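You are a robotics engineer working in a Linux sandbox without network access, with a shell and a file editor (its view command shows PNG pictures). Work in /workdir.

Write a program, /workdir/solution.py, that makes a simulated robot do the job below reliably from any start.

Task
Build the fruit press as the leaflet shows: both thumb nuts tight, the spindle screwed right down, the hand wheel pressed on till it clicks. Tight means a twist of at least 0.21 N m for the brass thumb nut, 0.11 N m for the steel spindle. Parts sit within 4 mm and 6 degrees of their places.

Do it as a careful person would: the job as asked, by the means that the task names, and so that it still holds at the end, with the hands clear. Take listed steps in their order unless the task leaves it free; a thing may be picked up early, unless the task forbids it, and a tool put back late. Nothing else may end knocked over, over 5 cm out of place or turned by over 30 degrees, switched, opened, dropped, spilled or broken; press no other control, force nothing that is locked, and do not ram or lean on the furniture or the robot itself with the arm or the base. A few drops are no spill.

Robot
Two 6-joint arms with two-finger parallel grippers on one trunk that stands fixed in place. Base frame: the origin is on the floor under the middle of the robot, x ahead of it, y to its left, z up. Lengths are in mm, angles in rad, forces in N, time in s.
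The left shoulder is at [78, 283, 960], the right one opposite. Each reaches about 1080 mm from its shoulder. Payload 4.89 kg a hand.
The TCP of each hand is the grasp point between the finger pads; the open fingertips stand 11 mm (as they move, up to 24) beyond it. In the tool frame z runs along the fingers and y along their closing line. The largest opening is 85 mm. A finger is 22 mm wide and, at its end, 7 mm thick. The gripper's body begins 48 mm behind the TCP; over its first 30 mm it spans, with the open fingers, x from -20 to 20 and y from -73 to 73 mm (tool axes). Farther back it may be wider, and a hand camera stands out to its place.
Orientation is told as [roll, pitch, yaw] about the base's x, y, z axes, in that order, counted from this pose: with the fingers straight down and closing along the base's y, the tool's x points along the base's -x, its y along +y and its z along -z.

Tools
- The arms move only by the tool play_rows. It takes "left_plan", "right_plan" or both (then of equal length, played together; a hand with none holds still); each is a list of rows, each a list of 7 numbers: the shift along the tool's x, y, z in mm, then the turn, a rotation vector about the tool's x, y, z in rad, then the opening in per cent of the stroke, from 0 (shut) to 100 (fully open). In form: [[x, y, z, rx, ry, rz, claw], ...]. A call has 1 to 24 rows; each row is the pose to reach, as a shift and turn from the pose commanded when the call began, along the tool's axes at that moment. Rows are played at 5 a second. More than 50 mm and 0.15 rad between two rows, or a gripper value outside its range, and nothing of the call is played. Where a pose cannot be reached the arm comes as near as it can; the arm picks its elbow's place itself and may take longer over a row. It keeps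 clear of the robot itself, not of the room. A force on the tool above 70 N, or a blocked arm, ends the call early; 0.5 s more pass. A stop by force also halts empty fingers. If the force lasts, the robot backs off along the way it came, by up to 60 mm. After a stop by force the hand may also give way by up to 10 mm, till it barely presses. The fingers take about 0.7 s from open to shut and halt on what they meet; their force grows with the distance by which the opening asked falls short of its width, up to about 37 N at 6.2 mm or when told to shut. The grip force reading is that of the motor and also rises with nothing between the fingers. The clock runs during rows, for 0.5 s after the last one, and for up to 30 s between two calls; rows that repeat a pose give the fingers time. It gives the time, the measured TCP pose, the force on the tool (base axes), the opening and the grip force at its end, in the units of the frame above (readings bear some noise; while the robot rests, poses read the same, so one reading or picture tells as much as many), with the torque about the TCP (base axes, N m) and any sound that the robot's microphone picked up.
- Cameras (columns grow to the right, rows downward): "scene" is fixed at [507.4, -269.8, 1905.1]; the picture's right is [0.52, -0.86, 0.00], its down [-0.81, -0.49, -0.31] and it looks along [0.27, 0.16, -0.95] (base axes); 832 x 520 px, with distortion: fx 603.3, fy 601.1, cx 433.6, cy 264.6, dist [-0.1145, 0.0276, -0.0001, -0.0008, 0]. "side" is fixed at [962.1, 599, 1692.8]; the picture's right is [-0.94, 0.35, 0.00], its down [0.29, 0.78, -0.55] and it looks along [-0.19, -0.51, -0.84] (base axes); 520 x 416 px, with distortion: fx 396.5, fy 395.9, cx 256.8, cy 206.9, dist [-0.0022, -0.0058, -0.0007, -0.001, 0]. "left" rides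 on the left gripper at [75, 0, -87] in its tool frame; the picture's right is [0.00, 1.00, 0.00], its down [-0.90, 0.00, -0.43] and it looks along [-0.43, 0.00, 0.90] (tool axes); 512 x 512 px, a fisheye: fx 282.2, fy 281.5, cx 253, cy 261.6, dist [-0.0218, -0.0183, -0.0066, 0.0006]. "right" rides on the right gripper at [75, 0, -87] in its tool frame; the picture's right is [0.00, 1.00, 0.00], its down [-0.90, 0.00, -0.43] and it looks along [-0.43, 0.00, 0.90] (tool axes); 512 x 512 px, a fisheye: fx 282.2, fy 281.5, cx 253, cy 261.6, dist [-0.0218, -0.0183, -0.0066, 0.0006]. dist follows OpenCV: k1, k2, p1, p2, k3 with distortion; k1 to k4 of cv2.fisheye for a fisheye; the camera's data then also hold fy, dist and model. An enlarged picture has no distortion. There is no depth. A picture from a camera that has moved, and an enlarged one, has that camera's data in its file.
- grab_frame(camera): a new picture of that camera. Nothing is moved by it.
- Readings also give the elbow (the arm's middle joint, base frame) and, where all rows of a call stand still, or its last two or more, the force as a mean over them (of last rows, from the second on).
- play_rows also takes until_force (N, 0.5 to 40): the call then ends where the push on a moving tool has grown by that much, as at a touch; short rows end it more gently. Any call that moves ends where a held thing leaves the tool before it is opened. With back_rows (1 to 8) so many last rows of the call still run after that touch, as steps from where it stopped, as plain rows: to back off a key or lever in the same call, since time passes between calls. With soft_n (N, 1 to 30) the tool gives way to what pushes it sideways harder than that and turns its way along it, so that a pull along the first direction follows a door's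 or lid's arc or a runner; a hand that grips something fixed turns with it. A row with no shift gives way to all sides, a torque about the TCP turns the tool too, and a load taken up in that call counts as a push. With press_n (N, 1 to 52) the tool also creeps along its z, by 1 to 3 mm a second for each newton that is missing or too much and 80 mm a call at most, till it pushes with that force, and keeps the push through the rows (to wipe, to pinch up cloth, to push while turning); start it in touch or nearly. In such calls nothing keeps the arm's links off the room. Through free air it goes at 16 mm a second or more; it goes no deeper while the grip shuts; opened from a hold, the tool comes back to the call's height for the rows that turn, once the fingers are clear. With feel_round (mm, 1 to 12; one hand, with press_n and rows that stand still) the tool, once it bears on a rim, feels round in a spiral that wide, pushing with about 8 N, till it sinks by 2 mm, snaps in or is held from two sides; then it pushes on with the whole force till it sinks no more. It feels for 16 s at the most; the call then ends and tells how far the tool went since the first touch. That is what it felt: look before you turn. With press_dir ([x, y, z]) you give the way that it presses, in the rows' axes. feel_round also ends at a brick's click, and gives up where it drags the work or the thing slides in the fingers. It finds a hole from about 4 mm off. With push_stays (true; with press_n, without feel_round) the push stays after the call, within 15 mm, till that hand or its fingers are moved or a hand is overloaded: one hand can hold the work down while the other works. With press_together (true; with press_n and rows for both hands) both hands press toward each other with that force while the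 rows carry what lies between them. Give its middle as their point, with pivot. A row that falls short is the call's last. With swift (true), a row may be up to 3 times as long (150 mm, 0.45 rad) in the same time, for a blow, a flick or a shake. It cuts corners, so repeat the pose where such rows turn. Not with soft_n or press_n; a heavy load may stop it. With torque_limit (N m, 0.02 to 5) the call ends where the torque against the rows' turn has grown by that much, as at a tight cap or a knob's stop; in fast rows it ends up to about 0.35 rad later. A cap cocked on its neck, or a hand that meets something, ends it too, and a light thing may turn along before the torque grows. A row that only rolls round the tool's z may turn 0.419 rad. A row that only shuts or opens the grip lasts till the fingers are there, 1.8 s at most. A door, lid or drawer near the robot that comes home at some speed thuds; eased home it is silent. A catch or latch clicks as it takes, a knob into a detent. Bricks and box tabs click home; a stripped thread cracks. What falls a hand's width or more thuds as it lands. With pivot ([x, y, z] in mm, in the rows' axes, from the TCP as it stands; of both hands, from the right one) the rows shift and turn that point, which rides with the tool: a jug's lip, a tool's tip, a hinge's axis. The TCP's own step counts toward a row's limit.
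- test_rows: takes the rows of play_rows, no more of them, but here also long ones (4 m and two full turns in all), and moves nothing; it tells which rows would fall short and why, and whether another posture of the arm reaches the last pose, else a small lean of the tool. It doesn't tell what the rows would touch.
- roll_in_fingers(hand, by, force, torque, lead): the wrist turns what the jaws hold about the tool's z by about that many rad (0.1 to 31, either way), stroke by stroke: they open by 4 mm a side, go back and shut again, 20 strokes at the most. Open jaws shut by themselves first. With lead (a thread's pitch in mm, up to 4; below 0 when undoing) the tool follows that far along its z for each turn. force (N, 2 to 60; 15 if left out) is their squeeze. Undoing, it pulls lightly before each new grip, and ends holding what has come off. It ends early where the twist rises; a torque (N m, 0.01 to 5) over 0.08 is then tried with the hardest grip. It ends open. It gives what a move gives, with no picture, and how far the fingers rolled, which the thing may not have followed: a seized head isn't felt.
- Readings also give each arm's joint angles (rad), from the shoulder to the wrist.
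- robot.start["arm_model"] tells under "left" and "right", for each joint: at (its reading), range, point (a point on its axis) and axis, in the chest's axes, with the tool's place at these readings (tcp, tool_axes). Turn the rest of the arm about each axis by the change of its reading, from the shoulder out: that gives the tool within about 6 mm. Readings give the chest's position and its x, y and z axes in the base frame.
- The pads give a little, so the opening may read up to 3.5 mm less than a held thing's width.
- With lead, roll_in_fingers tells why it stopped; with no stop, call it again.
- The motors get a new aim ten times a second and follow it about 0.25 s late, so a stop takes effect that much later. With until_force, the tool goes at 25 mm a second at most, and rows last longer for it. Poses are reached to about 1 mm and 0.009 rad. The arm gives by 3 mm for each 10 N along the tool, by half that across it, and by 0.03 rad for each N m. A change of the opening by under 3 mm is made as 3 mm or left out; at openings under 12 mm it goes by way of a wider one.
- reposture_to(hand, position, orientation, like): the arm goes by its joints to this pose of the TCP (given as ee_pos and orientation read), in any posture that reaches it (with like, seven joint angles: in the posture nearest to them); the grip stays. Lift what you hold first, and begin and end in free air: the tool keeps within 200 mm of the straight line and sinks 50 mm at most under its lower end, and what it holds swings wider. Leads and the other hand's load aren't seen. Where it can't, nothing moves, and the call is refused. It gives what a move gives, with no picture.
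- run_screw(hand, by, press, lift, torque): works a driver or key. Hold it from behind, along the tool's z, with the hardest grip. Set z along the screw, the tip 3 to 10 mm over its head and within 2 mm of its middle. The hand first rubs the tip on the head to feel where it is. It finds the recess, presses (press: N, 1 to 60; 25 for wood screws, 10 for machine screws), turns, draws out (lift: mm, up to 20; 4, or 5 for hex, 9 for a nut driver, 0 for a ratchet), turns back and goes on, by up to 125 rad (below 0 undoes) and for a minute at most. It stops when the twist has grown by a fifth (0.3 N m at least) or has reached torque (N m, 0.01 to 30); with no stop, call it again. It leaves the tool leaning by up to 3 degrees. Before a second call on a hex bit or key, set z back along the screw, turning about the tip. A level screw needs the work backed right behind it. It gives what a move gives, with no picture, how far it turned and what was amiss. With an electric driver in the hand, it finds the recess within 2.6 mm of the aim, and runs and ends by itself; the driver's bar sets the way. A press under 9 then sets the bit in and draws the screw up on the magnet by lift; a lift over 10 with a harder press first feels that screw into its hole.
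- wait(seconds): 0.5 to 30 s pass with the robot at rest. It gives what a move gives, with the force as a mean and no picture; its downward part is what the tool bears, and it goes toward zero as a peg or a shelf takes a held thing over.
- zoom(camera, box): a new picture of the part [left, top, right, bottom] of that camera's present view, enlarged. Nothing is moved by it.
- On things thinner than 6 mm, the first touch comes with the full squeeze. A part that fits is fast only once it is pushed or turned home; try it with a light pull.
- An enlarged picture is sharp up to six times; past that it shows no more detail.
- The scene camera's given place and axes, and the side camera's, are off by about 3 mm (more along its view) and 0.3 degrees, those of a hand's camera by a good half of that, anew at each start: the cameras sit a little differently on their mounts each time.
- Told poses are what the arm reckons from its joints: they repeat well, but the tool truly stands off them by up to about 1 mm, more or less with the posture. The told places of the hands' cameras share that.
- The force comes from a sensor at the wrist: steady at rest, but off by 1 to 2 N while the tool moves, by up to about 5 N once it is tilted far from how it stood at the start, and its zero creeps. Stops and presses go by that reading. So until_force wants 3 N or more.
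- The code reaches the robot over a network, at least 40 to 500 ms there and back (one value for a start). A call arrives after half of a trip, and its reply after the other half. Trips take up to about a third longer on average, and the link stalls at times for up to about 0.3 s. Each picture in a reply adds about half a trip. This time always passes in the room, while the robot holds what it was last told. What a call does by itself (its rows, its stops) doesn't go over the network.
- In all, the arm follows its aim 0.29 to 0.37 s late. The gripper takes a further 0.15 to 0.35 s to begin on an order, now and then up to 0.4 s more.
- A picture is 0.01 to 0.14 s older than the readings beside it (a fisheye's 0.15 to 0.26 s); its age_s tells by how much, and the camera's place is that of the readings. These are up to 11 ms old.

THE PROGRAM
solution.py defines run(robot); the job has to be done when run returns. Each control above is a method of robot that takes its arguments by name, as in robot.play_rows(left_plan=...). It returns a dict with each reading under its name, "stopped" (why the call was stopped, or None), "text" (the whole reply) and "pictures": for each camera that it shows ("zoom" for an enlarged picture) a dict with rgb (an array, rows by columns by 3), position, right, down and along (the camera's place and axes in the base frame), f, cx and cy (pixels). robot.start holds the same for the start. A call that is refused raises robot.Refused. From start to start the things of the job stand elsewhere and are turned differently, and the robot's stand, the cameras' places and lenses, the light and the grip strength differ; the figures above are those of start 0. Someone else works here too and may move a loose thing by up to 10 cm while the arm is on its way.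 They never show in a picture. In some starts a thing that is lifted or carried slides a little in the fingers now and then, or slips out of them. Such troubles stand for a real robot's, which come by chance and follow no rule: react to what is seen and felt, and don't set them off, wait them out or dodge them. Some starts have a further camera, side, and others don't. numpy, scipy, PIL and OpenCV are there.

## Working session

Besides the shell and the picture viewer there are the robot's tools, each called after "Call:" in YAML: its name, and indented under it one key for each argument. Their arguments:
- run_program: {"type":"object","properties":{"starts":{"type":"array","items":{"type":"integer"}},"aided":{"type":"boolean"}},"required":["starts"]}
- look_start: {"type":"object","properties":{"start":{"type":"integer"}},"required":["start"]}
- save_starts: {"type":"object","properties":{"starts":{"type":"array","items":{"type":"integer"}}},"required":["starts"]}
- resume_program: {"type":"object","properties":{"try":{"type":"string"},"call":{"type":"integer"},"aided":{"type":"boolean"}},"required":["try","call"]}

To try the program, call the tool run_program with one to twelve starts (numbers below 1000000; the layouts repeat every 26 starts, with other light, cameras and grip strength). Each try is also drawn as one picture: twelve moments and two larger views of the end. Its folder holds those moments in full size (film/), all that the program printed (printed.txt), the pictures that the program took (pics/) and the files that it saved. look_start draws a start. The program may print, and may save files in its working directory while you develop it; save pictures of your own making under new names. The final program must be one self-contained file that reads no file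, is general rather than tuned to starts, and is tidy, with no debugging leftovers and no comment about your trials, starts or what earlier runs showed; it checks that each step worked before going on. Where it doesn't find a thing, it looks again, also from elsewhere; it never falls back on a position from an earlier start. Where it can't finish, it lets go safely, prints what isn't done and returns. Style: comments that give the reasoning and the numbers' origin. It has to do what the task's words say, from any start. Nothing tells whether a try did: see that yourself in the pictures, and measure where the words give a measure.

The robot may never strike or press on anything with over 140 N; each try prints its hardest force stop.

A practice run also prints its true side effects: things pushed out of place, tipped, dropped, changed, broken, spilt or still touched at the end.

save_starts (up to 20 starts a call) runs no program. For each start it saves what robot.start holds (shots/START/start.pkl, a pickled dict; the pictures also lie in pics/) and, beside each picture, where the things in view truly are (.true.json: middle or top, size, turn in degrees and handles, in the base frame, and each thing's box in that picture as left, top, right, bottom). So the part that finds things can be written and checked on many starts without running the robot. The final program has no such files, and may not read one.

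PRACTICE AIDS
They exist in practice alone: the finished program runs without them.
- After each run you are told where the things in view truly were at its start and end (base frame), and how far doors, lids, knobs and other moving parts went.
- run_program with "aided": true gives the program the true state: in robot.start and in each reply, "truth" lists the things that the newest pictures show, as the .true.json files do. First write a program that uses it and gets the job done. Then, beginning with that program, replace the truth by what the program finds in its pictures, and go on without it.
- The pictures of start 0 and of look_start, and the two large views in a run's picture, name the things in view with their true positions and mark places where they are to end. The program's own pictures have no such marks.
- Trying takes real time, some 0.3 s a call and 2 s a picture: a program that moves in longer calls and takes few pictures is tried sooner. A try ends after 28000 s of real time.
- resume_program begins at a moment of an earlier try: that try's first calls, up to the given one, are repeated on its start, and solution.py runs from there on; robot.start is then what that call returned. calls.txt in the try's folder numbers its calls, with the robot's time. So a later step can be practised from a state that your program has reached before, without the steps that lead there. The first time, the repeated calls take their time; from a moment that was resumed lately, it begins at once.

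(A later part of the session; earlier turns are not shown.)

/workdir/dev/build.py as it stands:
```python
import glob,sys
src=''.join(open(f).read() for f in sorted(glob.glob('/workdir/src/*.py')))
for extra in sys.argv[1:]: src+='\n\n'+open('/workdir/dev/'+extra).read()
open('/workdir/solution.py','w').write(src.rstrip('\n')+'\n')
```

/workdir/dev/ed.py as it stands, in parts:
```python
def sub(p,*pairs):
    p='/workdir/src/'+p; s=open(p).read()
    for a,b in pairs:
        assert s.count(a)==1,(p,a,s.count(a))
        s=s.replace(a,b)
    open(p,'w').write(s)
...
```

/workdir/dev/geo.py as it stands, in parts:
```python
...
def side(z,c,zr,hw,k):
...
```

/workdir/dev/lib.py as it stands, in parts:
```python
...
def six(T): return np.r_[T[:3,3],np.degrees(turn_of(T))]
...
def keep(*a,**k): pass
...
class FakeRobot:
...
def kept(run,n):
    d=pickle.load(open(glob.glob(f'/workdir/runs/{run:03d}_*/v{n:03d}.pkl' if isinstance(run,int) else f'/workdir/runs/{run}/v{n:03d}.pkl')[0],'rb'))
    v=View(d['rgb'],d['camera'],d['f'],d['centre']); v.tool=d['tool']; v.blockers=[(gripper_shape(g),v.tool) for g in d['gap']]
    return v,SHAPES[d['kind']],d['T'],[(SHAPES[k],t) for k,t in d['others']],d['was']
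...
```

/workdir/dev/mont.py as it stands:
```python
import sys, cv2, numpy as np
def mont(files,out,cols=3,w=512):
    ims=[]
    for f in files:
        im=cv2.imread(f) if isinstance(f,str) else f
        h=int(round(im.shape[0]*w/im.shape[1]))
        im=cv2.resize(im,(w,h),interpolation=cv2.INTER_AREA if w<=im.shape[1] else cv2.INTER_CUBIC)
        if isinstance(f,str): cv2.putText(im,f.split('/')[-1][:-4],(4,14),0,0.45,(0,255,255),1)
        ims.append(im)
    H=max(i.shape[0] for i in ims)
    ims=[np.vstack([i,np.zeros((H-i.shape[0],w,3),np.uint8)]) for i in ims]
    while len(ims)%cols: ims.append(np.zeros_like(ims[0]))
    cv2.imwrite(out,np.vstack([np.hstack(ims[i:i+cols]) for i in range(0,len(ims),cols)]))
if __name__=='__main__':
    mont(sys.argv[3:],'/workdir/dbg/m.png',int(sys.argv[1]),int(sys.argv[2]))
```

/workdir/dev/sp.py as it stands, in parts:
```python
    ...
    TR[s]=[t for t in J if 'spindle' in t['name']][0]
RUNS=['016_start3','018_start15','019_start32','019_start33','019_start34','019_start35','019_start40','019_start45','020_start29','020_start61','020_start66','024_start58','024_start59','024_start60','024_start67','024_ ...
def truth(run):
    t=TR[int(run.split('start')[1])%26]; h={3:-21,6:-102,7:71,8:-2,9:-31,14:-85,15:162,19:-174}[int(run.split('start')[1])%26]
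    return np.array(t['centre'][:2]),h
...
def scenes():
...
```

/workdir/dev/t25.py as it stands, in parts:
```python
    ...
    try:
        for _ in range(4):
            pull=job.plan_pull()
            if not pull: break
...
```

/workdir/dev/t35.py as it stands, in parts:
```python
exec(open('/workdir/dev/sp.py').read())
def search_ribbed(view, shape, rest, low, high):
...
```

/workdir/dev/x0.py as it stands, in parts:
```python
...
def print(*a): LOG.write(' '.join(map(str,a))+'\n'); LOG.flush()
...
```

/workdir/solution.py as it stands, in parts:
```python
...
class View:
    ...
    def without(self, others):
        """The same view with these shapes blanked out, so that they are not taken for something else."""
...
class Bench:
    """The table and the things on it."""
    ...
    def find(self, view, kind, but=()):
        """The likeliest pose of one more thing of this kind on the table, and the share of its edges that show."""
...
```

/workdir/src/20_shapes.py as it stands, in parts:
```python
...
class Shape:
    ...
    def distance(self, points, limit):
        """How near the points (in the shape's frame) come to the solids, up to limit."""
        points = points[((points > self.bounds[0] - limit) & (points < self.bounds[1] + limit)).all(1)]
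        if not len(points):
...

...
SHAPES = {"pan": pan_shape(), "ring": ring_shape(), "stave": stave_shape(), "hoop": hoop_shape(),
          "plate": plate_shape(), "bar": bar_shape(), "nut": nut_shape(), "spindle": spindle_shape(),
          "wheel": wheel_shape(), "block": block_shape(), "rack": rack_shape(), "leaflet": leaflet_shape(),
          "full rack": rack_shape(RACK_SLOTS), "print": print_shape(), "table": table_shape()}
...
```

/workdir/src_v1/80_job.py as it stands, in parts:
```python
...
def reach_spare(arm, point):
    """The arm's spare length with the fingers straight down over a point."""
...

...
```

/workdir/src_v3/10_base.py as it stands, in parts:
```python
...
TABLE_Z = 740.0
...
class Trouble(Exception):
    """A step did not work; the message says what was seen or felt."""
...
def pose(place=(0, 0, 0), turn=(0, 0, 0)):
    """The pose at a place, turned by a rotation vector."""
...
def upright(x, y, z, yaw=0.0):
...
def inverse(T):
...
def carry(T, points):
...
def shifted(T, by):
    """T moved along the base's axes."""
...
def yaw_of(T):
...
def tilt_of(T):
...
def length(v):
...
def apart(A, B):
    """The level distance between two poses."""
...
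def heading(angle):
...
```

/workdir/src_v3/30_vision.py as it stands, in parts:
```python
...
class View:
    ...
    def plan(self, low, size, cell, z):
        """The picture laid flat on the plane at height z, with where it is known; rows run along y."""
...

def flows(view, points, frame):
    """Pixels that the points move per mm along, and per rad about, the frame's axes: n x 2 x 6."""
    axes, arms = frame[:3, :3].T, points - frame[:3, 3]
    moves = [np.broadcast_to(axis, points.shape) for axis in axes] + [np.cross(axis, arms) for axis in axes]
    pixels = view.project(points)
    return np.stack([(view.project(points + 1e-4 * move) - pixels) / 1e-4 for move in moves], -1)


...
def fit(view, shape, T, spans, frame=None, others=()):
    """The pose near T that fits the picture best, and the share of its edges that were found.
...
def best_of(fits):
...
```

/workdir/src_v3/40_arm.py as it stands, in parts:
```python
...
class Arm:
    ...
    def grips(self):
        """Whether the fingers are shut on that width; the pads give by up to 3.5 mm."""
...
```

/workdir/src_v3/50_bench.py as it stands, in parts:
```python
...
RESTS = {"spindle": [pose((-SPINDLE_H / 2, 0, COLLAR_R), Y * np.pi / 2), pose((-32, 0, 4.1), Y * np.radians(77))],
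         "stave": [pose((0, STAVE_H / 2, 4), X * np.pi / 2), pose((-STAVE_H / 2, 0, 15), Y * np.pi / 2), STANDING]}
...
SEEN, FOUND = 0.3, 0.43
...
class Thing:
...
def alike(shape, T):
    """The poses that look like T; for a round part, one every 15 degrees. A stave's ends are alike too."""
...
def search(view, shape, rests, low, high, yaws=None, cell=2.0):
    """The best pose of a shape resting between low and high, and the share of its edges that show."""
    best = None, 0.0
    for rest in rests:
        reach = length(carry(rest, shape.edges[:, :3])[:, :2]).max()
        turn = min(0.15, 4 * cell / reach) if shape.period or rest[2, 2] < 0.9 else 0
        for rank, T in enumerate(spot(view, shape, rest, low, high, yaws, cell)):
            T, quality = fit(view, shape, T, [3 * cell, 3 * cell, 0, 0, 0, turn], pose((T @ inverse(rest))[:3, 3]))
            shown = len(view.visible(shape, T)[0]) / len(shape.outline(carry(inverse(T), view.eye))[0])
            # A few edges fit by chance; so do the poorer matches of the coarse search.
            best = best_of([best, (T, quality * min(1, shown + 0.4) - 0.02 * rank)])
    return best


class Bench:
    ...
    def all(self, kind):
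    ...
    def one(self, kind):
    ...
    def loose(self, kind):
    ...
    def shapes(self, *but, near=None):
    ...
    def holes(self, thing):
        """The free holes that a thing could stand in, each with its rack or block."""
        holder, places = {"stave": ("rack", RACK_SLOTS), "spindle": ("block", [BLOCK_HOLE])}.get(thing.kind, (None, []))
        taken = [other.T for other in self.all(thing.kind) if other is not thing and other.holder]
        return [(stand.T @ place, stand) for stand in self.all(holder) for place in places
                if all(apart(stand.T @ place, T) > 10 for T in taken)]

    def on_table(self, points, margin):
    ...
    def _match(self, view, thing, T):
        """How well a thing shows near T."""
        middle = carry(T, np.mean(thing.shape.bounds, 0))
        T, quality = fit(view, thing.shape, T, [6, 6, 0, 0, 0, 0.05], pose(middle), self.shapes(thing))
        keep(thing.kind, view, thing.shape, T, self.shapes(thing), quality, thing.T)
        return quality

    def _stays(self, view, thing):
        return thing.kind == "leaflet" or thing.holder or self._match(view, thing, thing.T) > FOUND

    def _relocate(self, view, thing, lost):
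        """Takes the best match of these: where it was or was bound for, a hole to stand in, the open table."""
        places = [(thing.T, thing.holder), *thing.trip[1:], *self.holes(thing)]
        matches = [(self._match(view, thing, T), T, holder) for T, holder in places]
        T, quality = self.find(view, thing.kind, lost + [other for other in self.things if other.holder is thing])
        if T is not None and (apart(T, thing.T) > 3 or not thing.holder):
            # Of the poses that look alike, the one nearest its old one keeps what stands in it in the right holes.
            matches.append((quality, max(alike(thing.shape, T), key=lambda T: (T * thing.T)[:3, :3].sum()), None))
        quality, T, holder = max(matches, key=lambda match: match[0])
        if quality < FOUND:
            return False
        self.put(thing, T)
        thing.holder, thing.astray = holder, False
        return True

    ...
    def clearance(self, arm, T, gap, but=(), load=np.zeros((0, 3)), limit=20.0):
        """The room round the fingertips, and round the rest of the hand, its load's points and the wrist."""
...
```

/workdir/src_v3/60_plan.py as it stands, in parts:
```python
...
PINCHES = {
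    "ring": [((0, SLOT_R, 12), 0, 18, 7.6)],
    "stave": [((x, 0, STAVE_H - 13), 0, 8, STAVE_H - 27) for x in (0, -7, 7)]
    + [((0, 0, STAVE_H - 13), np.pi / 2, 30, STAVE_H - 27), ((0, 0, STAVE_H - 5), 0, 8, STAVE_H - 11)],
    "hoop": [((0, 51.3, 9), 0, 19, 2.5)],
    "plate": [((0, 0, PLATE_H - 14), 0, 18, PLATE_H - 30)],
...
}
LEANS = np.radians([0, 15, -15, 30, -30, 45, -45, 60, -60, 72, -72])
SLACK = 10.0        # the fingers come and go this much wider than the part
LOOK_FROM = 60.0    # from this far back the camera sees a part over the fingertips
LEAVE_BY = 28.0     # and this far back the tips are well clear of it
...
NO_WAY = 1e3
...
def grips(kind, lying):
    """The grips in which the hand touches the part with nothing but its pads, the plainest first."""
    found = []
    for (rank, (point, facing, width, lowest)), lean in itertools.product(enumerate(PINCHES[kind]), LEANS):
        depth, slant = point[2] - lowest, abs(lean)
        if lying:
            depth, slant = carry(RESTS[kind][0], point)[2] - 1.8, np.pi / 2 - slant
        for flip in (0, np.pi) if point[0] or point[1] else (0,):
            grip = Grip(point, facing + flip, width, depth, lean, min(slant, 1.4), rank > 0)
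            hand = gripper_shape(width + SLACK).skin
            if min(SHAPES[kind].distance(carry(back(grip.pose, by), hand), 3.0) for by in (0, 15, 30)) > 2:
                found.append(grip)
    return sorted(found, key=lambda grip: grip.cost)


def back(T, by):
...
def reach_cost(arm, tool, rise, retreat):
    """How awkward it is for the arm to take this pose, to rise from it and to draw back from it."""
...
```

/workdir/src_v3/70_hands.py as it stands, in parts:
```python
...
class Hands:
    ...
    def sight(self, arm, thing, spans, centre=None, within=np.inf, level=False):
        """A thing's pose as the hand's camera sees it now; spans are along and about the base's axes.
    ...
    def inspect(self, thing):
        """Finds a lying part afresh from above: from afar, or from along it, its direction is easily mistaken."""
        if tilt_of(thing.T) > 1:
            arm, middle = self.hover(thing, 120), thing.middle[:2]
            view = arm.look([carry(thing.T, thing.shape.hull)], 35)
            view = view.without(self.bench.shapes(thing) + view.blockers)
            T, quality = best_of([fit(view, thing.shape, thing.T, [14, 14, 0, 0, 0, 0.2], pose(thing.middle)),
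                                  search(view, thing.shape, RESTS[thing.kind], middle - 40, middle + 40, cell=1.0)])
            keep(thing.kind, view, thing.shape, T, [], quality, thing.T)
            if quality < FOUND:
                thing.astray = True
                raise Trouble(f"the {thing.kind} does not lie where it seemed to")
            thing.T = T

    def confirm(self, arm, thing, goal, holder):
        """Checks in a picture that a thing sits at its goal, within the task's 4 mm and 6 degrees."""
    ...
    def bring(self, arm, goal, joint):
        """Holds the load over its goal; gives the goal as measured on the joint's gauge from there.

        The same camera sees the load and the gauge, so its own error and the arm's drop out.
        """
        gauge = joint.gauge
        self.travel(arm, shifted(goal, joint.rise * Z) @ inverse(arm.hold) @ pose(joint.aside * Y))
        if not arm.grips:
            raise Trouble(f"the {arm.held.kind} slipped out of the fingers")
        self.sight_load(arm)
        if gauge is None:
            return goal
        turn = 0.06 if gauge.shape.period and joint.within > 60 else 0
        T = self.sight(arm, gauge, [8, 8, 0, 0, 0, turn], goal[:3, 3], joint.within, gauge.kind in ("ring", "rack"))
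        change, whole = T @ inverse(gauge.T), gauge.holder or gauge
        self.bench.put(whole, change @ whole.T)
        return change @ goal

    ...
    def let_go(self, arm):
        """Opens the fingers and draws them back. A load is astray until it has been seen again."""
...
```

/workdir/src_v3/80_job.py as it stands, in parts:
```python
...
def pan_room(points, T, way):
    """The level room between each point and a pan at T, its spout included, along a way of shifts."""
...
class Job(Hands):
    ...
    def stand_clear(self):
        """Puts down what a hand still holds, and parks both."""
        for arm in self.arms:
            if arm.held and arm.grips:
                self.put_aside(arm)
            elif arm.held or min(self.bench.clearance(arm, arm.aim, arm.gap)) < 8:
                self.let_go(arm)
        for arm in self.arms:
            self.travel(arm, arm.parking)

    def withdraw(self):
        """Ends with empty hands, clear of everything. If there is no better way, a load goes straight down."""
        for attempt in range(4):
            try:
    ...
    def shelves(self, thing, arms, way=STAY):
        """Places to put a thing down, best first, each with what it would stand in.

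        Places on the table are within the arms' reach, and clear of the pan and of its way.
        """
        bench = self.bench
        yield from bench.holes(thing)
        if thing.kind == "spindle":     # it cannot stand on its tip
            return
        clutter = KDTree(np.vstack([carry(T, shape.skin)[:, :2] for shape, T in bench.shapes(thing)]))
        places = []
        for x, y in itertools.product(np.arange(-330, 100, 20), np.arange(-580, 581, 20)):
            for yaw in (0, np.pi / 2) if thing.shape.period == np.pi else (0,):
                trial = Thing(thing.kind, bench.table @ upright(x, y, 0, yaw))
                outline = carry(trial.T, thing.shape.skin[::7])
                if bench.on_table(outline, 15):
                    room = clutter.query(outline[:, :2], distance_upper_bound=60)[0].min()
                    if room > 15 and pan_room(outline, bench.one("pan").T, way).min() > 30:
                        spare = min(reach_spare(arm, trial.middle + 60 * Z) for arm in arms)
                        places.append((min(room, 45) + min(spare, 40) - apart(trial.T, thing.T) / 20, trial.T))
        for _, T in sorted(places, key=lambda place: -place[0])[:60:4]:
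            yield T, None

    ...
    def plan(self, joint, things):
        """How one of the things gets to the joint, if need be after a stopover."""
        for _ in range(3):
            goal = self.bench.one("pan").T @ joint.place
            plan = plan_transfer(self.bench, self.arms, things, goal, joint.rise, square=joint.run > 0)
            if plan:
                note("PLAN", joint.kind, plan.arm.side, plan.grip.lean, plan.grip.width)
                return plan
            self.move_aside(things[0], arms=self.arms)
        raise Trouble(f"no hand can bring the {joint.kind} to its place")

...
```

```bash
cd /workdir && cat dev/ed.py && python3 - <<'EOF'
exec(open('dev/ed.py').read())
sub('src/30_vision.py',('''def flows(view, points, frame):''','''def spot_ribbed(view, shape, rest, low, high):
    """The likeliest pose of a ribbed steel shape that lies as in rest, and how much it stands out (0 to 1).

    Steel mirrors the table, so its outline may be faint. But ribs and highlights fill its silhouette
    with fine detail, while the table and the shadows on it are smooth.
    """
    half = int(length(carry(rest, shape.hull)[:, :2]).max()) + 9        # all in cells of 1 mm
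    size = [int(high[k] - low[k]) + 2 * half + 1 for k in (0, 1)]
    flat, known = view.plan(np.array(low) - half, size, 1.0, TABLE_Z + rest[2, 3])
    if not known.any():
        return None, 0.0
    detail = cv2.GaussianBlur(length(flat - cv2.GaussianBlur(flat, (0, 0), 1.0)) ** 2, (0, 0), 0.7)
    grain = np.median(detail[known > 0])
    busy = np.float32(known * detail / (detail + 3 * grain + 4))
    best = None, 0.0
    for yaw in np.radians(np.arange(0, 360, 5)):
        inside = np.zeros((2 * half + 1, 2 * half + 1), np.uint8)
        for corners in shape.corners:
            points = carry(upright(half, half, 0, yaw) @ rest, corners)[:, :2]
            cv2.fillConvexPoly(inside, cv2.convexHull(np.int32(16 * points)), 1, shift=4)
        around = np.abs(cv2.distanceTransform(1 - inside, cv2.DIST_L2, 5) - 5.25) < 2.75
        kernel = np.float32(inside / inside.sum() - around / around.sum())
        _, score, _, (column, row) = cv2.minMaxLoc(cv2.matchTemplate(busy, kernel, cv2.TM_CCORR))
        best = best_of([best, (upright(low[0] + column, low[1] + row, TABLE_Z, yaw) @ rest, score)])
    return best


def flows(view, points, frame):'''))
sub('src/50_bench.py',('''    best = None, 0.0
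    for rest in rests:
        reach =''','''    if shape is SHAPES["spindle"]:
        T, quality = spot_ribbed(view, shape, rests[0], low, high)
        if quality < SEEN:
            return None, quality
        place = T @ inverse(rests[0])       # its edges then tell how it rests
        return best_of(fit(view, shape, place @ rest, [3, 3, 0, 0, 0, 0.08], place) for rest in rests)[0], quality
    best = None, 0.0
    for rest in rests:
        reach ='''),
('''        return [(stand.T @ place, stand) for stand in self.all(holder) for place in places
                if all(apart(stand.T @ place, T) > 10 for T in taken)]''','''        return [(stand.T @ place, stand) for stand in self.all(holder) for place in places
                if not stand.astray and all(apart(stand.T @ place, T) > 10 for T in taken)]'''),
('''        """How well a thing shows near T."""
        middle = carry(T, np.mean(thing.shape.bounds, 0))
        T, quality = fit(view, thing.shape, T, [6, 6, 0, 0, 0, 0.05], pose(middle), self.shapes(thing))
        keep(thing.kind, view, thing.shape, T, self.shapes(thing), quality, thing.T)
        return quality

    def _stays(self, view, thing):
        return thing.kind == "leaflet" or thing.holder or self._match(view, thing, thing.T) > FOUND
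''','''        """The pose near T in which a thing shows best, and how well."""
        middle = carry(T, np.mean(thing.shape.bounds, 0))
        T, quality = fit(view, thing.shape, T, [6, 6, 0, 0, 0, 0.05], pose(middle), self.shapes(thing))
        keep(thing.kind, view, thing.shape, T, self.shapes(thing), quality, thing.T)
        return T, quality

    def _stays(self, view, thing):
        """Whether a thing shows in its place. A rack that has slid along itself would, but its staves would not."""
        if thing.kind == "leaflet" or thing.holder:
            return True
        if thing.kind == "rack" and any(stave.astray and stave.holder is thing for stave in self.all("stave")):
            return False
        T, quality = self._match(view, thing, thing.T)
        return quality > FOUND and (thing.kind == "pan" or apart(T, thing.T) < 4.5)
'''),
('''matches = [(self._match(view, thing, T), T, holder) for T, holder in places]''','''matches = [(self._match(view, thing, T)[1], T, holder) for T, holder in places]'''))
sub('src/70_hands.py',('''        turn = 0.06 if gauge.shape.period and joint.within > 60 else 0
        T = self.sight(arm, gauge, [8, 8, 0, 0, 0, turn], goal[:3, 3], joint.within, gauge.kind in ("ring", "rack"))
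''','''        span = 8 if gauge.kind == "pan" or gauge.fitted else 18     # a rack or block has been seen only from afar
        turn = span / 130 if gauge.shape.period and joint.within > 60 else 0
        T = self.sight(arm, gauge, [span, span, 0, 0, 0, turn], goal[:3, 3], joint.within, gauge.kind in ("ring", "rack"))
'''),
('''            T, quality = best_of([fit(view, thing.shape, thing.T, [14, 14, 0, 0, 0, 0.2], pose(thing.middle)),
                                  search(view, thing.shape, RESTS[thing.kind], middle - 40, middle + 40, cell=1.0)])
            keep(thing.kind, view, thing.shape, T, [], quality, thing.T)
            if quality < FOUND:
                thing.astray = True
                raise Trouble(f"the {thing.kind} does not lie where it seemed to")
            thing.T = T
''','''            T, quality = search(view, thing.shape, RESTS[thing.kind], middle - 40, middle + 40, cell=1.0)
            if thing.kind == "stave":
                T, quality = best_of([(T, quality), fit(view, thing.shape, thing.T, [14, 14, 0, 0, 0, 0.2], pose(thing.middle))])
            keep(thing.kind, view, thing.shape, thing.T if T is None else T, [], quality, thing.T)
            thing.astray = quality < FOUND
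            if thing.astray:
                raise Trouble(f"the {thing.kind} does not lie where it seemed to")
            thing.T = T
'''))
EOF
grep -h "see.*stave.*TILT[789]" runs/0[12]*/log.txt | cut -c1-150 | head -20
```

```text
def sub(p,*pairs):
    p='/workdir/src/'+p; s=open(p).read()
    for a,b in pairs:
        assert s.count(a)==1,(p,a,s.count(a))
        s=s.replace(a,b)
    open(p,'w').write(s)
def between(p,a,b,new):
    p='/workdir/src/'+p; s=open(p).read(); i=s.index(a); j=s.index(b,i) if b else len(s)
    open(p,'w').write(s[:i]+new+s[j:])Traceback (most recent call last):
  File "<stdin>", line 2, in <module>
  File "<string>", line 2, in sub
FileNotFoundError: [Errno 2] No such file or directory: '/workdir/src/src/30_vision.py'
```

```bash
cd /workdir && python3 - <<'EOF'
exec(open('dev/ed.py').read())
sub('30_vision.py',('''def flows(view, points, frame):''','''def spot_ribbed(view, shape, rest, low, high):
    """The likeliest pose of a ribbed steel shape that lies as in rest, and how much it stands out (0 to 1).

    Steel mirrors the table, so its outline may be faint. But ribs and highlights fill its silhouette
    with fine detail, while the table and the shadows on it are smooth.
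    """
    half = int(length(carry(rest, shape.hull)[:, :2]).max()) + 9        # all in cells of 1 mm
    size = [int(high[k] - low[k]) + 2 * half + 1 for k in (0, 1)]
    flat, known = view.plan(np.array(low) - half, size, 1.0, TABLE_Z + rest[2, 3])
    if not known.any():
        return None, 0.0
    detail = cv2.GaussianBlur(length(flat - cv2.GaussianBlur(flat, (0, 0), 1.0)) ** 2, (0, 0), 0.7)
    grain = np.median(detail[known > 0])
    busy = np.float32(known * detail / (detail + 3 * grain + 4))
    best = None, 0.0
    for yaw in np.radians(np.arange(0, 360, 5)):
        inside = np.zeros((2 * half + 1, 2 * half + 1), np.uint8)
        for corners in shape.corners:
            points = carry(upright(half, half, 0, yaw) @ rest, corners)[:, :2]
            cv2.fillConvexPoly(inside, cv2.convexHull(np.int32(16 * points)), 1, shift=4)
        away = cv2.distanceTransform(1 - inside, cv2.DIST_L2, 5)
        around = (away > 2.5) & (away < 8)
        kernel = np.float32(inside / inside.sum() - around / around.sum())
        _, score, _, (column, row) = cv2.minMaxLoc(cv2.matchTemplate(busy, kernel, cv2.TM_CCORR))
        best = best_of([best, (upright(low[0] + column, low[1] + row, TABLE_Z, yaw) @ rest, score)])
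    return best


def flows(view, points, frame):'''))
sub('50_bench.py',('''    best = None, 0.0
    for rest in rests:
        reach =''','''    if shape is SHAPES["spindle"]:
        T, quality = spot_ribbed(view, shape, rests[0], low, high)
        if quality < SEEN:
            return None, quality
        place = T @ inverse(rests[0])       # its edges then tell how it rests
        return best_of(fit(view, shape, place @ rest, [3, 3, 0, 0, 0, 0.08], place) for rest in rests)[0], quality
    best = None, 0.0
    for rest in rests:
        reach ='''),
('''        return [(stand.T @ place, stand) for stand in self.all(holder) for place in places
                if all(apart(stand.T @ place, T) > 10 for T in taken)]''','''        return [(stand.T @ place, stand) for stand in self.all(holder) for place in places
                if not stand.astray and all(apart(stand.T @ place, T) > 10 for T in taken)]'''),
('''        """How well a thing shows near T."""
        middle = carry(T, np.mean(thing.shape.bounds, 0))
        T, quality = fit(view, thing.shape, T, [6, 6, 0, 0, 0, 0.05], pose(middle), self.shapes(thing))
        keep(thing.kind, view, thing.shape, T, self.shapes(thing), quality, thing.T)
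        return quality

    def _stays(self, view, thing):
        return thing.kind == "leaflet" or thing.holder or self._match(view, thing, thing.T) > FOUND
''','''        """The pose near T in which a thing shows best, and how well."""
        middle = carry(T, np.mean(thing.shape.bounds, 0))
        T, quality = fit(view, thing.shape, T, [6, 6, 0, 0, 0, 0.05], pose(middle), self.shapes(thing))
        keep(thing.kind, view, thing.shape, T, self.shapes(thing), quality, thing.T)
        return T, quality

    def _stays(self, view, thing):
        """Whether a thing shows in its place. A rack that has slid along itself would, but its staves would not."""
        if thing.kind == "leaflet" or thing.holder:
            return True
        if thing.kind == "rack" and any(stave.astray and stave.holder is thing for stave in self.all("stave")):
            return False
        T, quality = self._match(view, thing, thing.T)
        return quality > FOUND and (thing.kind == "pan" or apart(T, thing.T) < 4.5)
'''),
('''matches = [(self._match(view, thing, T), T, holder) for T, holder in places]''','''matches = [(self._match(view, thing, T)[1], T, holder) for T, holder in places]'''))
sub('70_hands.py',('''        turn = 0.06 if gauge.shape.period and joint.within > 60 else 0
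        T = self.sight(arm, gauge, [8, 8, 0, 0, 0, turn], goal[:3, 3], joint.within, gauge.kind in ("ring", "rack"))
''','''        span = 8 if gauge.kind == "pan" or gauge.fitted else 18     # a rack or block has been seen only from afar
        turn = span / 133 if gauge.shape.period and joint.within > 60 else 0
        T = self.sight(arm, gauge, [span, span, 0, 0, 0, turn], goal[:3, 3], joint.within, gauge.kind in ("ring", "rack"))
'''),
('''            T, quality = best_of([fit(view, thing.shape, thing.T, [14, 14, 0, 0, 0, 0.2], pose(thing.middle)),
                                  search(view, thing.shape, RESTS[thing.kind], middle - 40, middle + 40, cell=1.0)])
            keep(thing.kind, view, thing.shape, T, [], quality, thing.T)
            if quality < FOUND:
                thing.astray = True
                raise Trouble(f"the {thing.kind} does not lie where it seemed to")
            thing.T = T
''','''            T, quality = search(view, thing.shape, RESTS[thing.kind], middle - 40, middle + 40, cell=1.0)
            keep(thing.kind, view, thing.shape, thing.T if T is None else T, [], quality, thing.T)
            thing.astray = quality < FOUND
            if thing.astray:
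                raise Trouble(f"the {thing.kind} does not lie where it seemed to")
            thing.T = T
'''))
EOF
grep "see.*stave.*TILT[789]" runs/0[12]*/log.txt | cut -c1-170 | head -20
```

```text
(no output)
```

```bash
cd /workdir && python3 - <<'EOF'
exec(open('dev/ed.py').read())
sub('60_plan.py',('''LEANS = np.radians([0, 15, -15, 30, -30, 45, -45, 60, -60, 72, -72])
''','''LEANS = np.radians([0, 15, -15, 30, -30, 45, -45, 60, -60, 72, -72])
CROSSWISE = np.radians([90, -90, 108, -108, 125, -125])     # these serve only to lay a lying part elsewhere
'''),
('''    for (rank, (point, facing, width, lowest)), lean in itertools.product(enumerate(PINCHES[kind]), LEANS):
''','''    leans = [*LEANS, *CROSSWISE] if lying else LEANS
    for (rank, (point, facing, width, lowest)), lean in itertools.product(enumerate(PINCHES[kind]), leans):
'''),
('''[2] - 1.8, np.pi / 2 - slant''','''[2] - 1.8, abs(np.pi / 2 - slant)'''))
sub('80_job.py',('''        if thing.kind == "spindle":     # it cannot stand on its tip
            return
''','''        rests = [upright(0, 0, 0, yaw) for yaw in ((0, np.pi / 2) if thing.shape.period == np.pi else (0,))]
        if thing.kind == "spindle":     # it cannot stand on its tip; with its pin toward the robot it is easily stood up
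            rests = [upright(0, 0, 0, np.pi) @ RESTS["spindle"][0]]
'''),
('''        for x, y in itertools.product(np.arange(-330, 100, 20), np.arange(-580, 581, 20)):
            for yaw in (0, np.pi / 2) if thing.shape.period == np.pi else (0,):
                trial = Thing(thing.kind, bench.table @ upright(x, y, 0, yaw))
                outline = carry(trial.T, thing.shape.skin[::7])
                if bench.on_table(outline, 15):
                    room = clutter.query(outline[:, :2], distance_upper_bound=60)[0].min()
                    if room > 15 and pan_room(outline, bench.one("pan").T, way).min() > 30:
                        spare = min(reach_spare(arm, trial.middle + 60 * Z) for arm in arms)
                        places.append((min(room, 45) + min(spare, 40) - apart(trial.T, thing.T) / 20, trial.T))
''','''        for x, y, rest in itertools.product(np.arange(-330, 100, 20), np.arange(-580, 581, 20), rests):
            trial = Thing(thing.kind, bench.table @ pose((x, y, 0)) @ rest)
            outline = carry(trial.T, thing.shape.skin[::7])
            if bench.on_table(outline, 15):
                room = clutter.query(outline[:, :2], distance_upper_bound=60)[0].min()
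                if room > 15 and pan_room(outline, bench.one("pan").T, way).min() > 30:
                    spare = min(reach_spare(arm, trial.middle + 60 * Z) for arm in arms)
                    places.append((min(room, 45) + min(spare, 40) - apart(trial.T, thing.T) / 20, trial.T))
'''),
('''        self.let_go(arm)
        self.confirm(arm, thing, goal, holder)

    def move_aside''','''        self.let_go(arm)
        if tilt_of(goal) > 1:       # it may roll
            self.inspect(thing)
        else:
            self.confirm(arm, thing, goal, holder)

    def move_aside'''),
('''        for _ in range(3):
            goal = self.bench.one("pan").T @ joint.place''','''        for _ in range(4):
            goal = self.bench.one("pan").T @ joint.place'''))
EOF
cat > dev/t36.py <<'EOF'
exec(open('/workdir/dev/lib.py').read())
# offline: spindle lying anywhere near its place, at the spindle step
rng=np.random.default_rng(int(sys.argv[1]))
for run,s in [r.split(':') for r in sys.argv[2:]]:
  s=int(s); calls=sorted(int(f.split('bench')[1][:-4]) for f in glob.glob(f'/workdir/runs/{int(run):03d}_start{s}/bench*.pkl'))
  ns=dict(globals()); exec(open('/workdir/dev/dbg.py').read(),ns)
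  D=[pickle.load(open(f'/workdir/runs/{int(run):03d}_start{s}/bench{c}.pkl','rb')) for c in calls]
  d=[d for d in D if d['parts'][-2] is None][-1]
  for k in range(4):
    job=Job(FakeRobot(s%26)); ns['load_bench'](job,d); b=job.bench; pan=b.one('pan'); out=[]; t0=time.time(); C=[0]
    for j in job.steps[:-2]:
        if not j.done: j.part=b.loose(j.kind)[0]; j.part.T=shifted(pan.T@j.place,-j.run*Z); j.part.holder=pan
    sp=b.one('spindle'); m=sp.middle.copy()
    while True:
        p=m[:2]+heading(rng.uniform(0,7))[:2]*rng.uniform(40,100); sp.T=upright(*p,TABLE_Z,rng.uniform(0,6.28))@RESTS['spindle'][0]; sp.holder=None
        P=carry(sp.T,sp.shape.skin)
        if b.on_table(P,20) and min(sh.distance(carry(inverse(T),P),30) for sh,T in b.shapes(sp))>15: break
    out.append('%s %.0f'%(p.round(),np.degrees(np.arctan2(sp.T[1,2],sp.T[0,2]))))
    def note(*a):
        if a[0]=='cost': C[0]=a[1]
    def tag(p): return f'{p.arm.side[0]}{int(round(np.degrees(p.grip.lean)))}'+(f'c{C[0]:.0f}' if C[0]>5 else '')
    def take(p): job.last=p
    def set_down(arm,goal,holder): job.last.thing.T=goal; job.last.thing.holder=holder; out.append(('BLOCK-' if holder else 'LAY%s-'%job.last.thing.middle[:2].round())+tag(job.last))
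    job.take=take; job.set_down=set_down
    try: out.append(tag(job.plan(job.steps[-2],[sp])))
    except Trouble as e: out.append('FAIL '+str(e))
    print(s,' '.join(out),'%.0fs'%(time.time()-t0),flush=True)
EOF
(python3 dev/t36.py 1 20:29 24:58 24:59 24:60 > dbg/a.txt 2>&1 &) ; timeout 560 python3 dev/t36.py 2 20:61 20:66 24:67 24:71; cat dbg/a.txt
```

```text
61 [ 815. -337.] -67 BLOCK-r45 r0 1s
61 [ 890. -347.] -98 BLOCK-r30 r0 1s
61 [ 840. -351.] 99 BLOCK-r-72c7 r0 1s
61 [ 821. -466.] 54 BLOCK-r60c6 r0 1s
66 [ 780. -349.] 146 LAY[ 691. -191.]-r-108c18 BLOCK-r-45 r0 2s
66 [ 769. -359.] -75 BLOCK-r45 r0 1s
66 [ 696. -256.] 128 BLOCK-r30 r0 1s
66 [ 765. -372.] 102 BLOCK-r-60c7 r0 1s
29 [ 636. -229.] 52 BLOCK-r-72c8 r0 1s
29 [ 779. -167.] 152 LAY[ 679. -195.]-r-125c23 BLOCK-l30 r0 3s
29 [ 808. -171.] -166 BLOCK-r-45 r0 1s
29 [ 665. -123.] 109 BLOCK-r-72c10 r0 2s
58 [ 849. -435.] -165 BLOCK-r45 r0 1sTraceback (most recent call last):
  File "/workdir/dev/t36.py", line 8, in <module>
    d=[d for d in D if d['parts'][-2] is None][-1]
      ~~~~~~~~~~~~~~~~~~~~~~~~~~~~~~~~~~~~~~~~^^^^
IndexError: list index out of range
```

```bash
cd /workdir && sed -i "s/d=\[d for d in D if d\['parts'\]\[-2\] is None\]\[-1\]/d=([d for d in D if d['parts'][-2] is None] or [None])[-1]\n  if d is None: continue/" dev/t36.py && sleep 20; cat dbg/a.txt | tail -n +6;  (python3 dev/t36.py 3 24:71 20:29 18:15 19:32 19:33 19:34 19:35 19:45 > dbg/a.txt 2>&1 &) ; timeout 500 python3 dev/t36.py 4 24:71 24:58 24:59 24:60 20:61 20:66 24:71; sleep 30; cat dbg/a.txt
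```

```text
58 [ 825. -529.] -30 LAY[639. -61.]-r72c9 BLOCK-r-45 r0 2s
58 [ 843. -452.] 165 BLOCK-r-60c5 r0 1s
58 [ 845. -438.] -53 BLOCK-r-72c8 r0 1s
59 [ 799. -492.] -58 BLOCK-r60c6 r0 1s
59 [ 764. -474.] -89 BLOCK-r30 r0 0s
59 [ 874. -368.] -114 BLOCK-r30 r0 0s
59 [ 866. -481.] -71 BLOCK-r60c6 r0 1s
60 [ 870. -328.] 170 BLOCK-r-60c5 r0 1s
60 [ 824. -282.] 174 FAIL no hand can get at the spindle 2s
60 [ 846. -306.] -148 BLOCK-r-60c5 r0 1s
60 [ 860. -291.] -29 BLOCK-r-72c9 r0 1s
71 [ 822. -420.] -9 LAY[640.  12.]-r72c9 BLOCK-r-45 r0 2s
71 [ 819. -401.] 135 BLOCK-r-60c7 r0 1s
71 [ 794. -473.] -46 BLOCK-r60c6 r0 1s
71 [ 830. -417.] 48 BLOCK-r60c7 r0 1s
58 [ 829. -446.] 81 BLOCK-r-72c7 r0 1s
58 [ 706. -510.] -22 BLOCK-r60c5 r0 1s
58 [ 740. -516.] -25 BLOCK-r60c5 r0 1s
58 [ 837. -477.] -94 BLOCK-r30 r0 1s
59 [ 920. -417.] -167 BLOCK-r-45 r0 1s
59 [ 877. -474.] 135 BLOCK-r45 r0 1s
59 [ 875. -401.] -45 BLOCK-r-72c9 r0 1s
59 [ 882. -437.] 28 LAY[ 639. -230.]-r-90c12 BLOCK-r-45 r0 2s
60 [ 836. -274.] 173 FAIL no hand can get at the spindle 4s
60 [ 689. -282.] -68 BLOCK-r45 r0 1s
60 [ 720. -263.] -55 BLOCK-r45 r0 1s
60 [ 829. -280.] -167 FAIL no hand can get at the spindle 3s
61 [ 918. -437.] -106 BLOCK-r30 r0 1s
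61 [ 887. -420.] -90 BLOCK-r30 r0 1s
61 [ 910. -377.] 118 BLOCK-r-60c5 r0 1s
61 [ 814. -478.] -134 BLOCK-r30 r0 1s
66 [ 690. -247.] 70 LAY[ 691. -191.]-l72c11 BLOCK-r-45 r0 2s
66 [ 691. -229.] 119 BLOCK-r30 r0 1s
66 [ 699. -263.] -84 BLOCK-r60c8 r0 1s
66 [ 698. -281.] 117 BLOCK-r30 r0 1s
71 [ 791. -530.] -76 BLOCK-r45 r0 1s
71 [ 826. -458.] -87 BLOCK-r30 r0 0s
71 [ 815. -416.] -108 BLOCK-r30 r0 0s
71 [ 805. -422.] 26 BLOCK-r-72c8 r0 1s
71 [ 799. -412.] -72 BLOCK-r30 r0 1s
71 [ 727. -479.] 156 BLOCK-r-60c7 r0 1s
71 [ 799. -397.] -174 BLOCK-r-72c8 r0 1s
71 [ 807. -419.] -127 BLOCK-r30 r0 0s
29 [ 774. -158.] 113 LAY[ 699. -175.]-r-108c17 BLOCK-l30 r0 2s
29 [ 799. -191.] 170 BLOCK-r-45 r0 1s
29 [ 685. -165.] -122 BLOCK-r-45 r0 1s
29 [ 775. -175.] -133 BLOCK-r-45 r0 1s
15 [ 831. -325.] 154 BLOCK-r-72c8 r0 1s
15 [ 877. -313.] 37 LAY[ 740. -241.]-r-90c12 BLOCK-r-45 r0 3s
15 [ 799. -308.] -11 LAY[819. 140.]-r72c9 BLOCK-r-45c5 r0 8s
15 [ 888. -297.] 19 LAY[ 740. -241.]-r-108c17 BLOCK-r-45 r0 2s
32 [ 851. -433.] 77 BLOCK-r-72c7 r0 1s
32 [ 780. -532.] -148 BLOCK-r-45 r0 1s
32 [ 775. -550.] -172 BLOCK-r45 r0 1s
32 [ 739. -505.] 178 BLOCK-r-72c8 r0 1s
33 [ 874. -391.] -167 BLOCK-r-60c5 r0 1s
33 [ 871. -493.] 7 LAY[ 638. -234.]-r-90c12 BLOCK-r-45 r0 1s
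33 [ 785. -472.] -93 BLOCK-r30 r0 0s
33 [ 785. -454.] -163 BLOCK-r-45 r0 1s
34 [ 851. -298.] -92 BLOCK-r-60c6 r0 1s
34 [ 864. -279.] -92 BLOCK-r-45 r0 1s
34 [ 853. -360.] 91 LAY[710.   8.]-r-90c12 BLOCK-r-45 r0 2s
34 [ 703. -277.] 32 LAY[690.   8.]-r90c12 BLOCK-r-45 r0 2s
35 [ 852. -345.] 146 BLOCK-r-45 r0 1s
35 [ 822. -470.] 71 BLOCK-r45 r0 1s
35 [ 878. -397.] 53 BLOCK-r-72c8 r0 1s
35 [ 802. -354.] 81 BLOCK-r-72c8 r0 1s
45 [ 803. -465.] -148 BLOCK-r45 r0 1s
45 [ 758. -525.] 95 BLOCK-r45 r0 1s
45 [ 772. -517.] 134 BLOCK-r-45 r0 1s
45 [ 802. -516.] -78 BLOCK-r45 r0 1s
```

```bash
cd /workdir && cat > dev/t37.py <<'EOF'
exec(open('/workdir/dev/lib.py').read())
s=60; run=24
calls=sorted(int(f.split('bench')[1][:-4]) for f in glob.glob(f'/workdir/runs/{int(run):03d}_start{s}/bench*.pkl'))
ns=dict(globals()); exec(open('/workdir/dev/dbg.py').read(),ns)
D=[pickle.load(open(f'/workdir/runs/{int(run):03d}_start{s}/bench{c}.pkl','rb')) for c in calls]
d=[d for d in D if d['parts'][-2] is None][-1]
job=Job(FakeRobot(s%26)); ns['load_bench'](job,d); b=job.bench
sp=b.one('spindle'); sp.T=upright(829,-280,TABLE_Z,np.radians(-167))@RESTS['spindle'][0]; sp.holder=None
for t in b.things:
    if not t.fitted: print(t.kind,t.middle.round(),round(np.degrees(yaw_of(t.T))))
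arm=job.arms[1]
for g in grips('spindle',True):
    c=[(reach_cost(arm,v@g.pose,12,LOOK_FROM),v) for v in alike(sp.shape,sp.T)]
    c=[(a,v) for a,v in c if a<NO_WAY]
    print(round(np.degrees(g.lean)),[(round(a,1),np.round([b.clearance(arm,back(v@g.pose,by),36,(sp,),limit=12.) for by in (0,60)],1).tolist()) for a,v in c])
EOF
python3 dev/t37.py
```

```text
pan [ 802. -138.  839.] -99
rack [811. 144. 750.] 6
rack [949. 125. 750.] 21
leaflet [1182. -456.  880.] -1
wheel [ 714. -571.  750.] 0
block [ 775. -386.  756.] 0
spindle [ 829. -280.  753.] -167
0 []
-15 [(np.float64(0.0), [[2.0, -72.9], [12.0, -57.3]])]
15 []
-30 [(np.float64(0.0), [[2.2, -12.9], [12.0, 12.0]])]
30 []
-45 [(np.float64(0.1), [[2.4, -0.4], [12.0, 12.0]])]
45 []
-60 [(np.float64(0.1), [[2.6, -1.1], [12.0, 12.0]])]
60 []
-72 [(np.float64(0.1), [[2.6, -4.3], [12.0, 8.9]])]
72 []
-90 [(np.float64(0.1), [[2.7, -5.7], [12.0, -5.7]])]
90 []
-108 [(np.float64(0.3), [[2.6, -0.7], [11.2, 12.0]])]
108 []
-125 []
125 []
```

```bash
cd /workdir
cat > dev/t38.py <<'EOF'
exec(open('/workdir/dev/sp.py').read())
for run,v,table in list(scenes())[::3]:
    c,h=truth(run); b=Bench(); b.table=table; T,q=b.find(v,'spindle'); print(run,round(q,2),carry(T,33*Z)[:2]-c,six(T))
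for run,n in (('020_start61',131),('020_start66',82),('024_start60',110)):
    v,sh,T,oth,was=kept(run,n); m=carry(was,33*Z)[:2]; t,q=search(v.without(v.blockers),sh,RESTS['spindle'],m-40,m+40,cell=1.0); print(run,q,carry(t,33*Z),np.degrees(tilt_of(t)),carry(T,33*Z))
# nothing there
v,sh,T,oth,was=kept('020_start61',121); m=carry(was,33*Z)[:2]; print(search(v.without(v.blockers),sh,RESTS['spindle'],m-40,m+40,cell=1.0))
EOF
python3 dev/t38.py && python3 dev/t25.py 3 15 && python3 dev/build.py dbg.py && rm -rf src_v4 && cp -r src src_v4 && python3 -c "import ast;ast.parse(open('solution.py').read())"
```

```text
016_start3 0.71 [4.5  1.25] [ 700.   -163.96  744.1    15.74   75.85  -19.79]
019_start33 0.54 [-5.77  9.47] [ 819.03 -469.62  744.1   -50.06   64.96   62.94]
019_start40 0.69 [-2.36  4.98] [ 697.92 -283.52  752.9    61.87   73.72  -61.87]
020_start61 0.64 [-3.31 -0.18] [ 789.51 -368.02  752.9    24.56   87.55  -24.56]
024_start59 0.69 [-2.67  4.92] [ 817.52 -473.49  752.9   -52.17   78.6    52.17]
024_start71 0.72 [-3.81  7.89] [ 785.08 -436.41  752.9   124.88    5.11 -124.88]
020_start61 0.7489671111106873 [ 900.69 -424.12  751.52] 77.0 [ 900.7  -424.11  751.52]
020_start66 0.6853408813476562 [ 703.19 -321.09  752.9 ] 90.0 [ 705.79 -320.88  752.9 ]
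024_start60 0.6401526927947998 [ 777.98 -309.31  752.9 ] 90.0 [ 777.16 -305.17  751.52]
(None, 0.1907973736524582)
3 strain1.5 rin:r0 sta:l-15e sta:l15 sta:l15 sta:l15 sta:l45 sta:l0 sta:l0 sta:l0 hoo:r0 pla:r0 bar:l-15 nut:r0 nut:l0 ASIDE-spi:r60c5 spi:r0 whe:r0 16s
15 ASIDE-bar:l-15c8 PULL[[-45.0, 0.0], [-240.0, -135.0]](5s) ASIDE-pla:r0 ASIDE-spi:r-45 PULL[[-195.0, -120.0]](10s) strain1.7 rin:r0 sta:l0e sta:l15 sta:l15 sta:l15 sta:l45c5 sta:r15 sta:r0 sta:l15 hoo:r0 pla:r0 bar:l-15 nut:l0 nut:r0 spi:r0 whe:r0 38s
```

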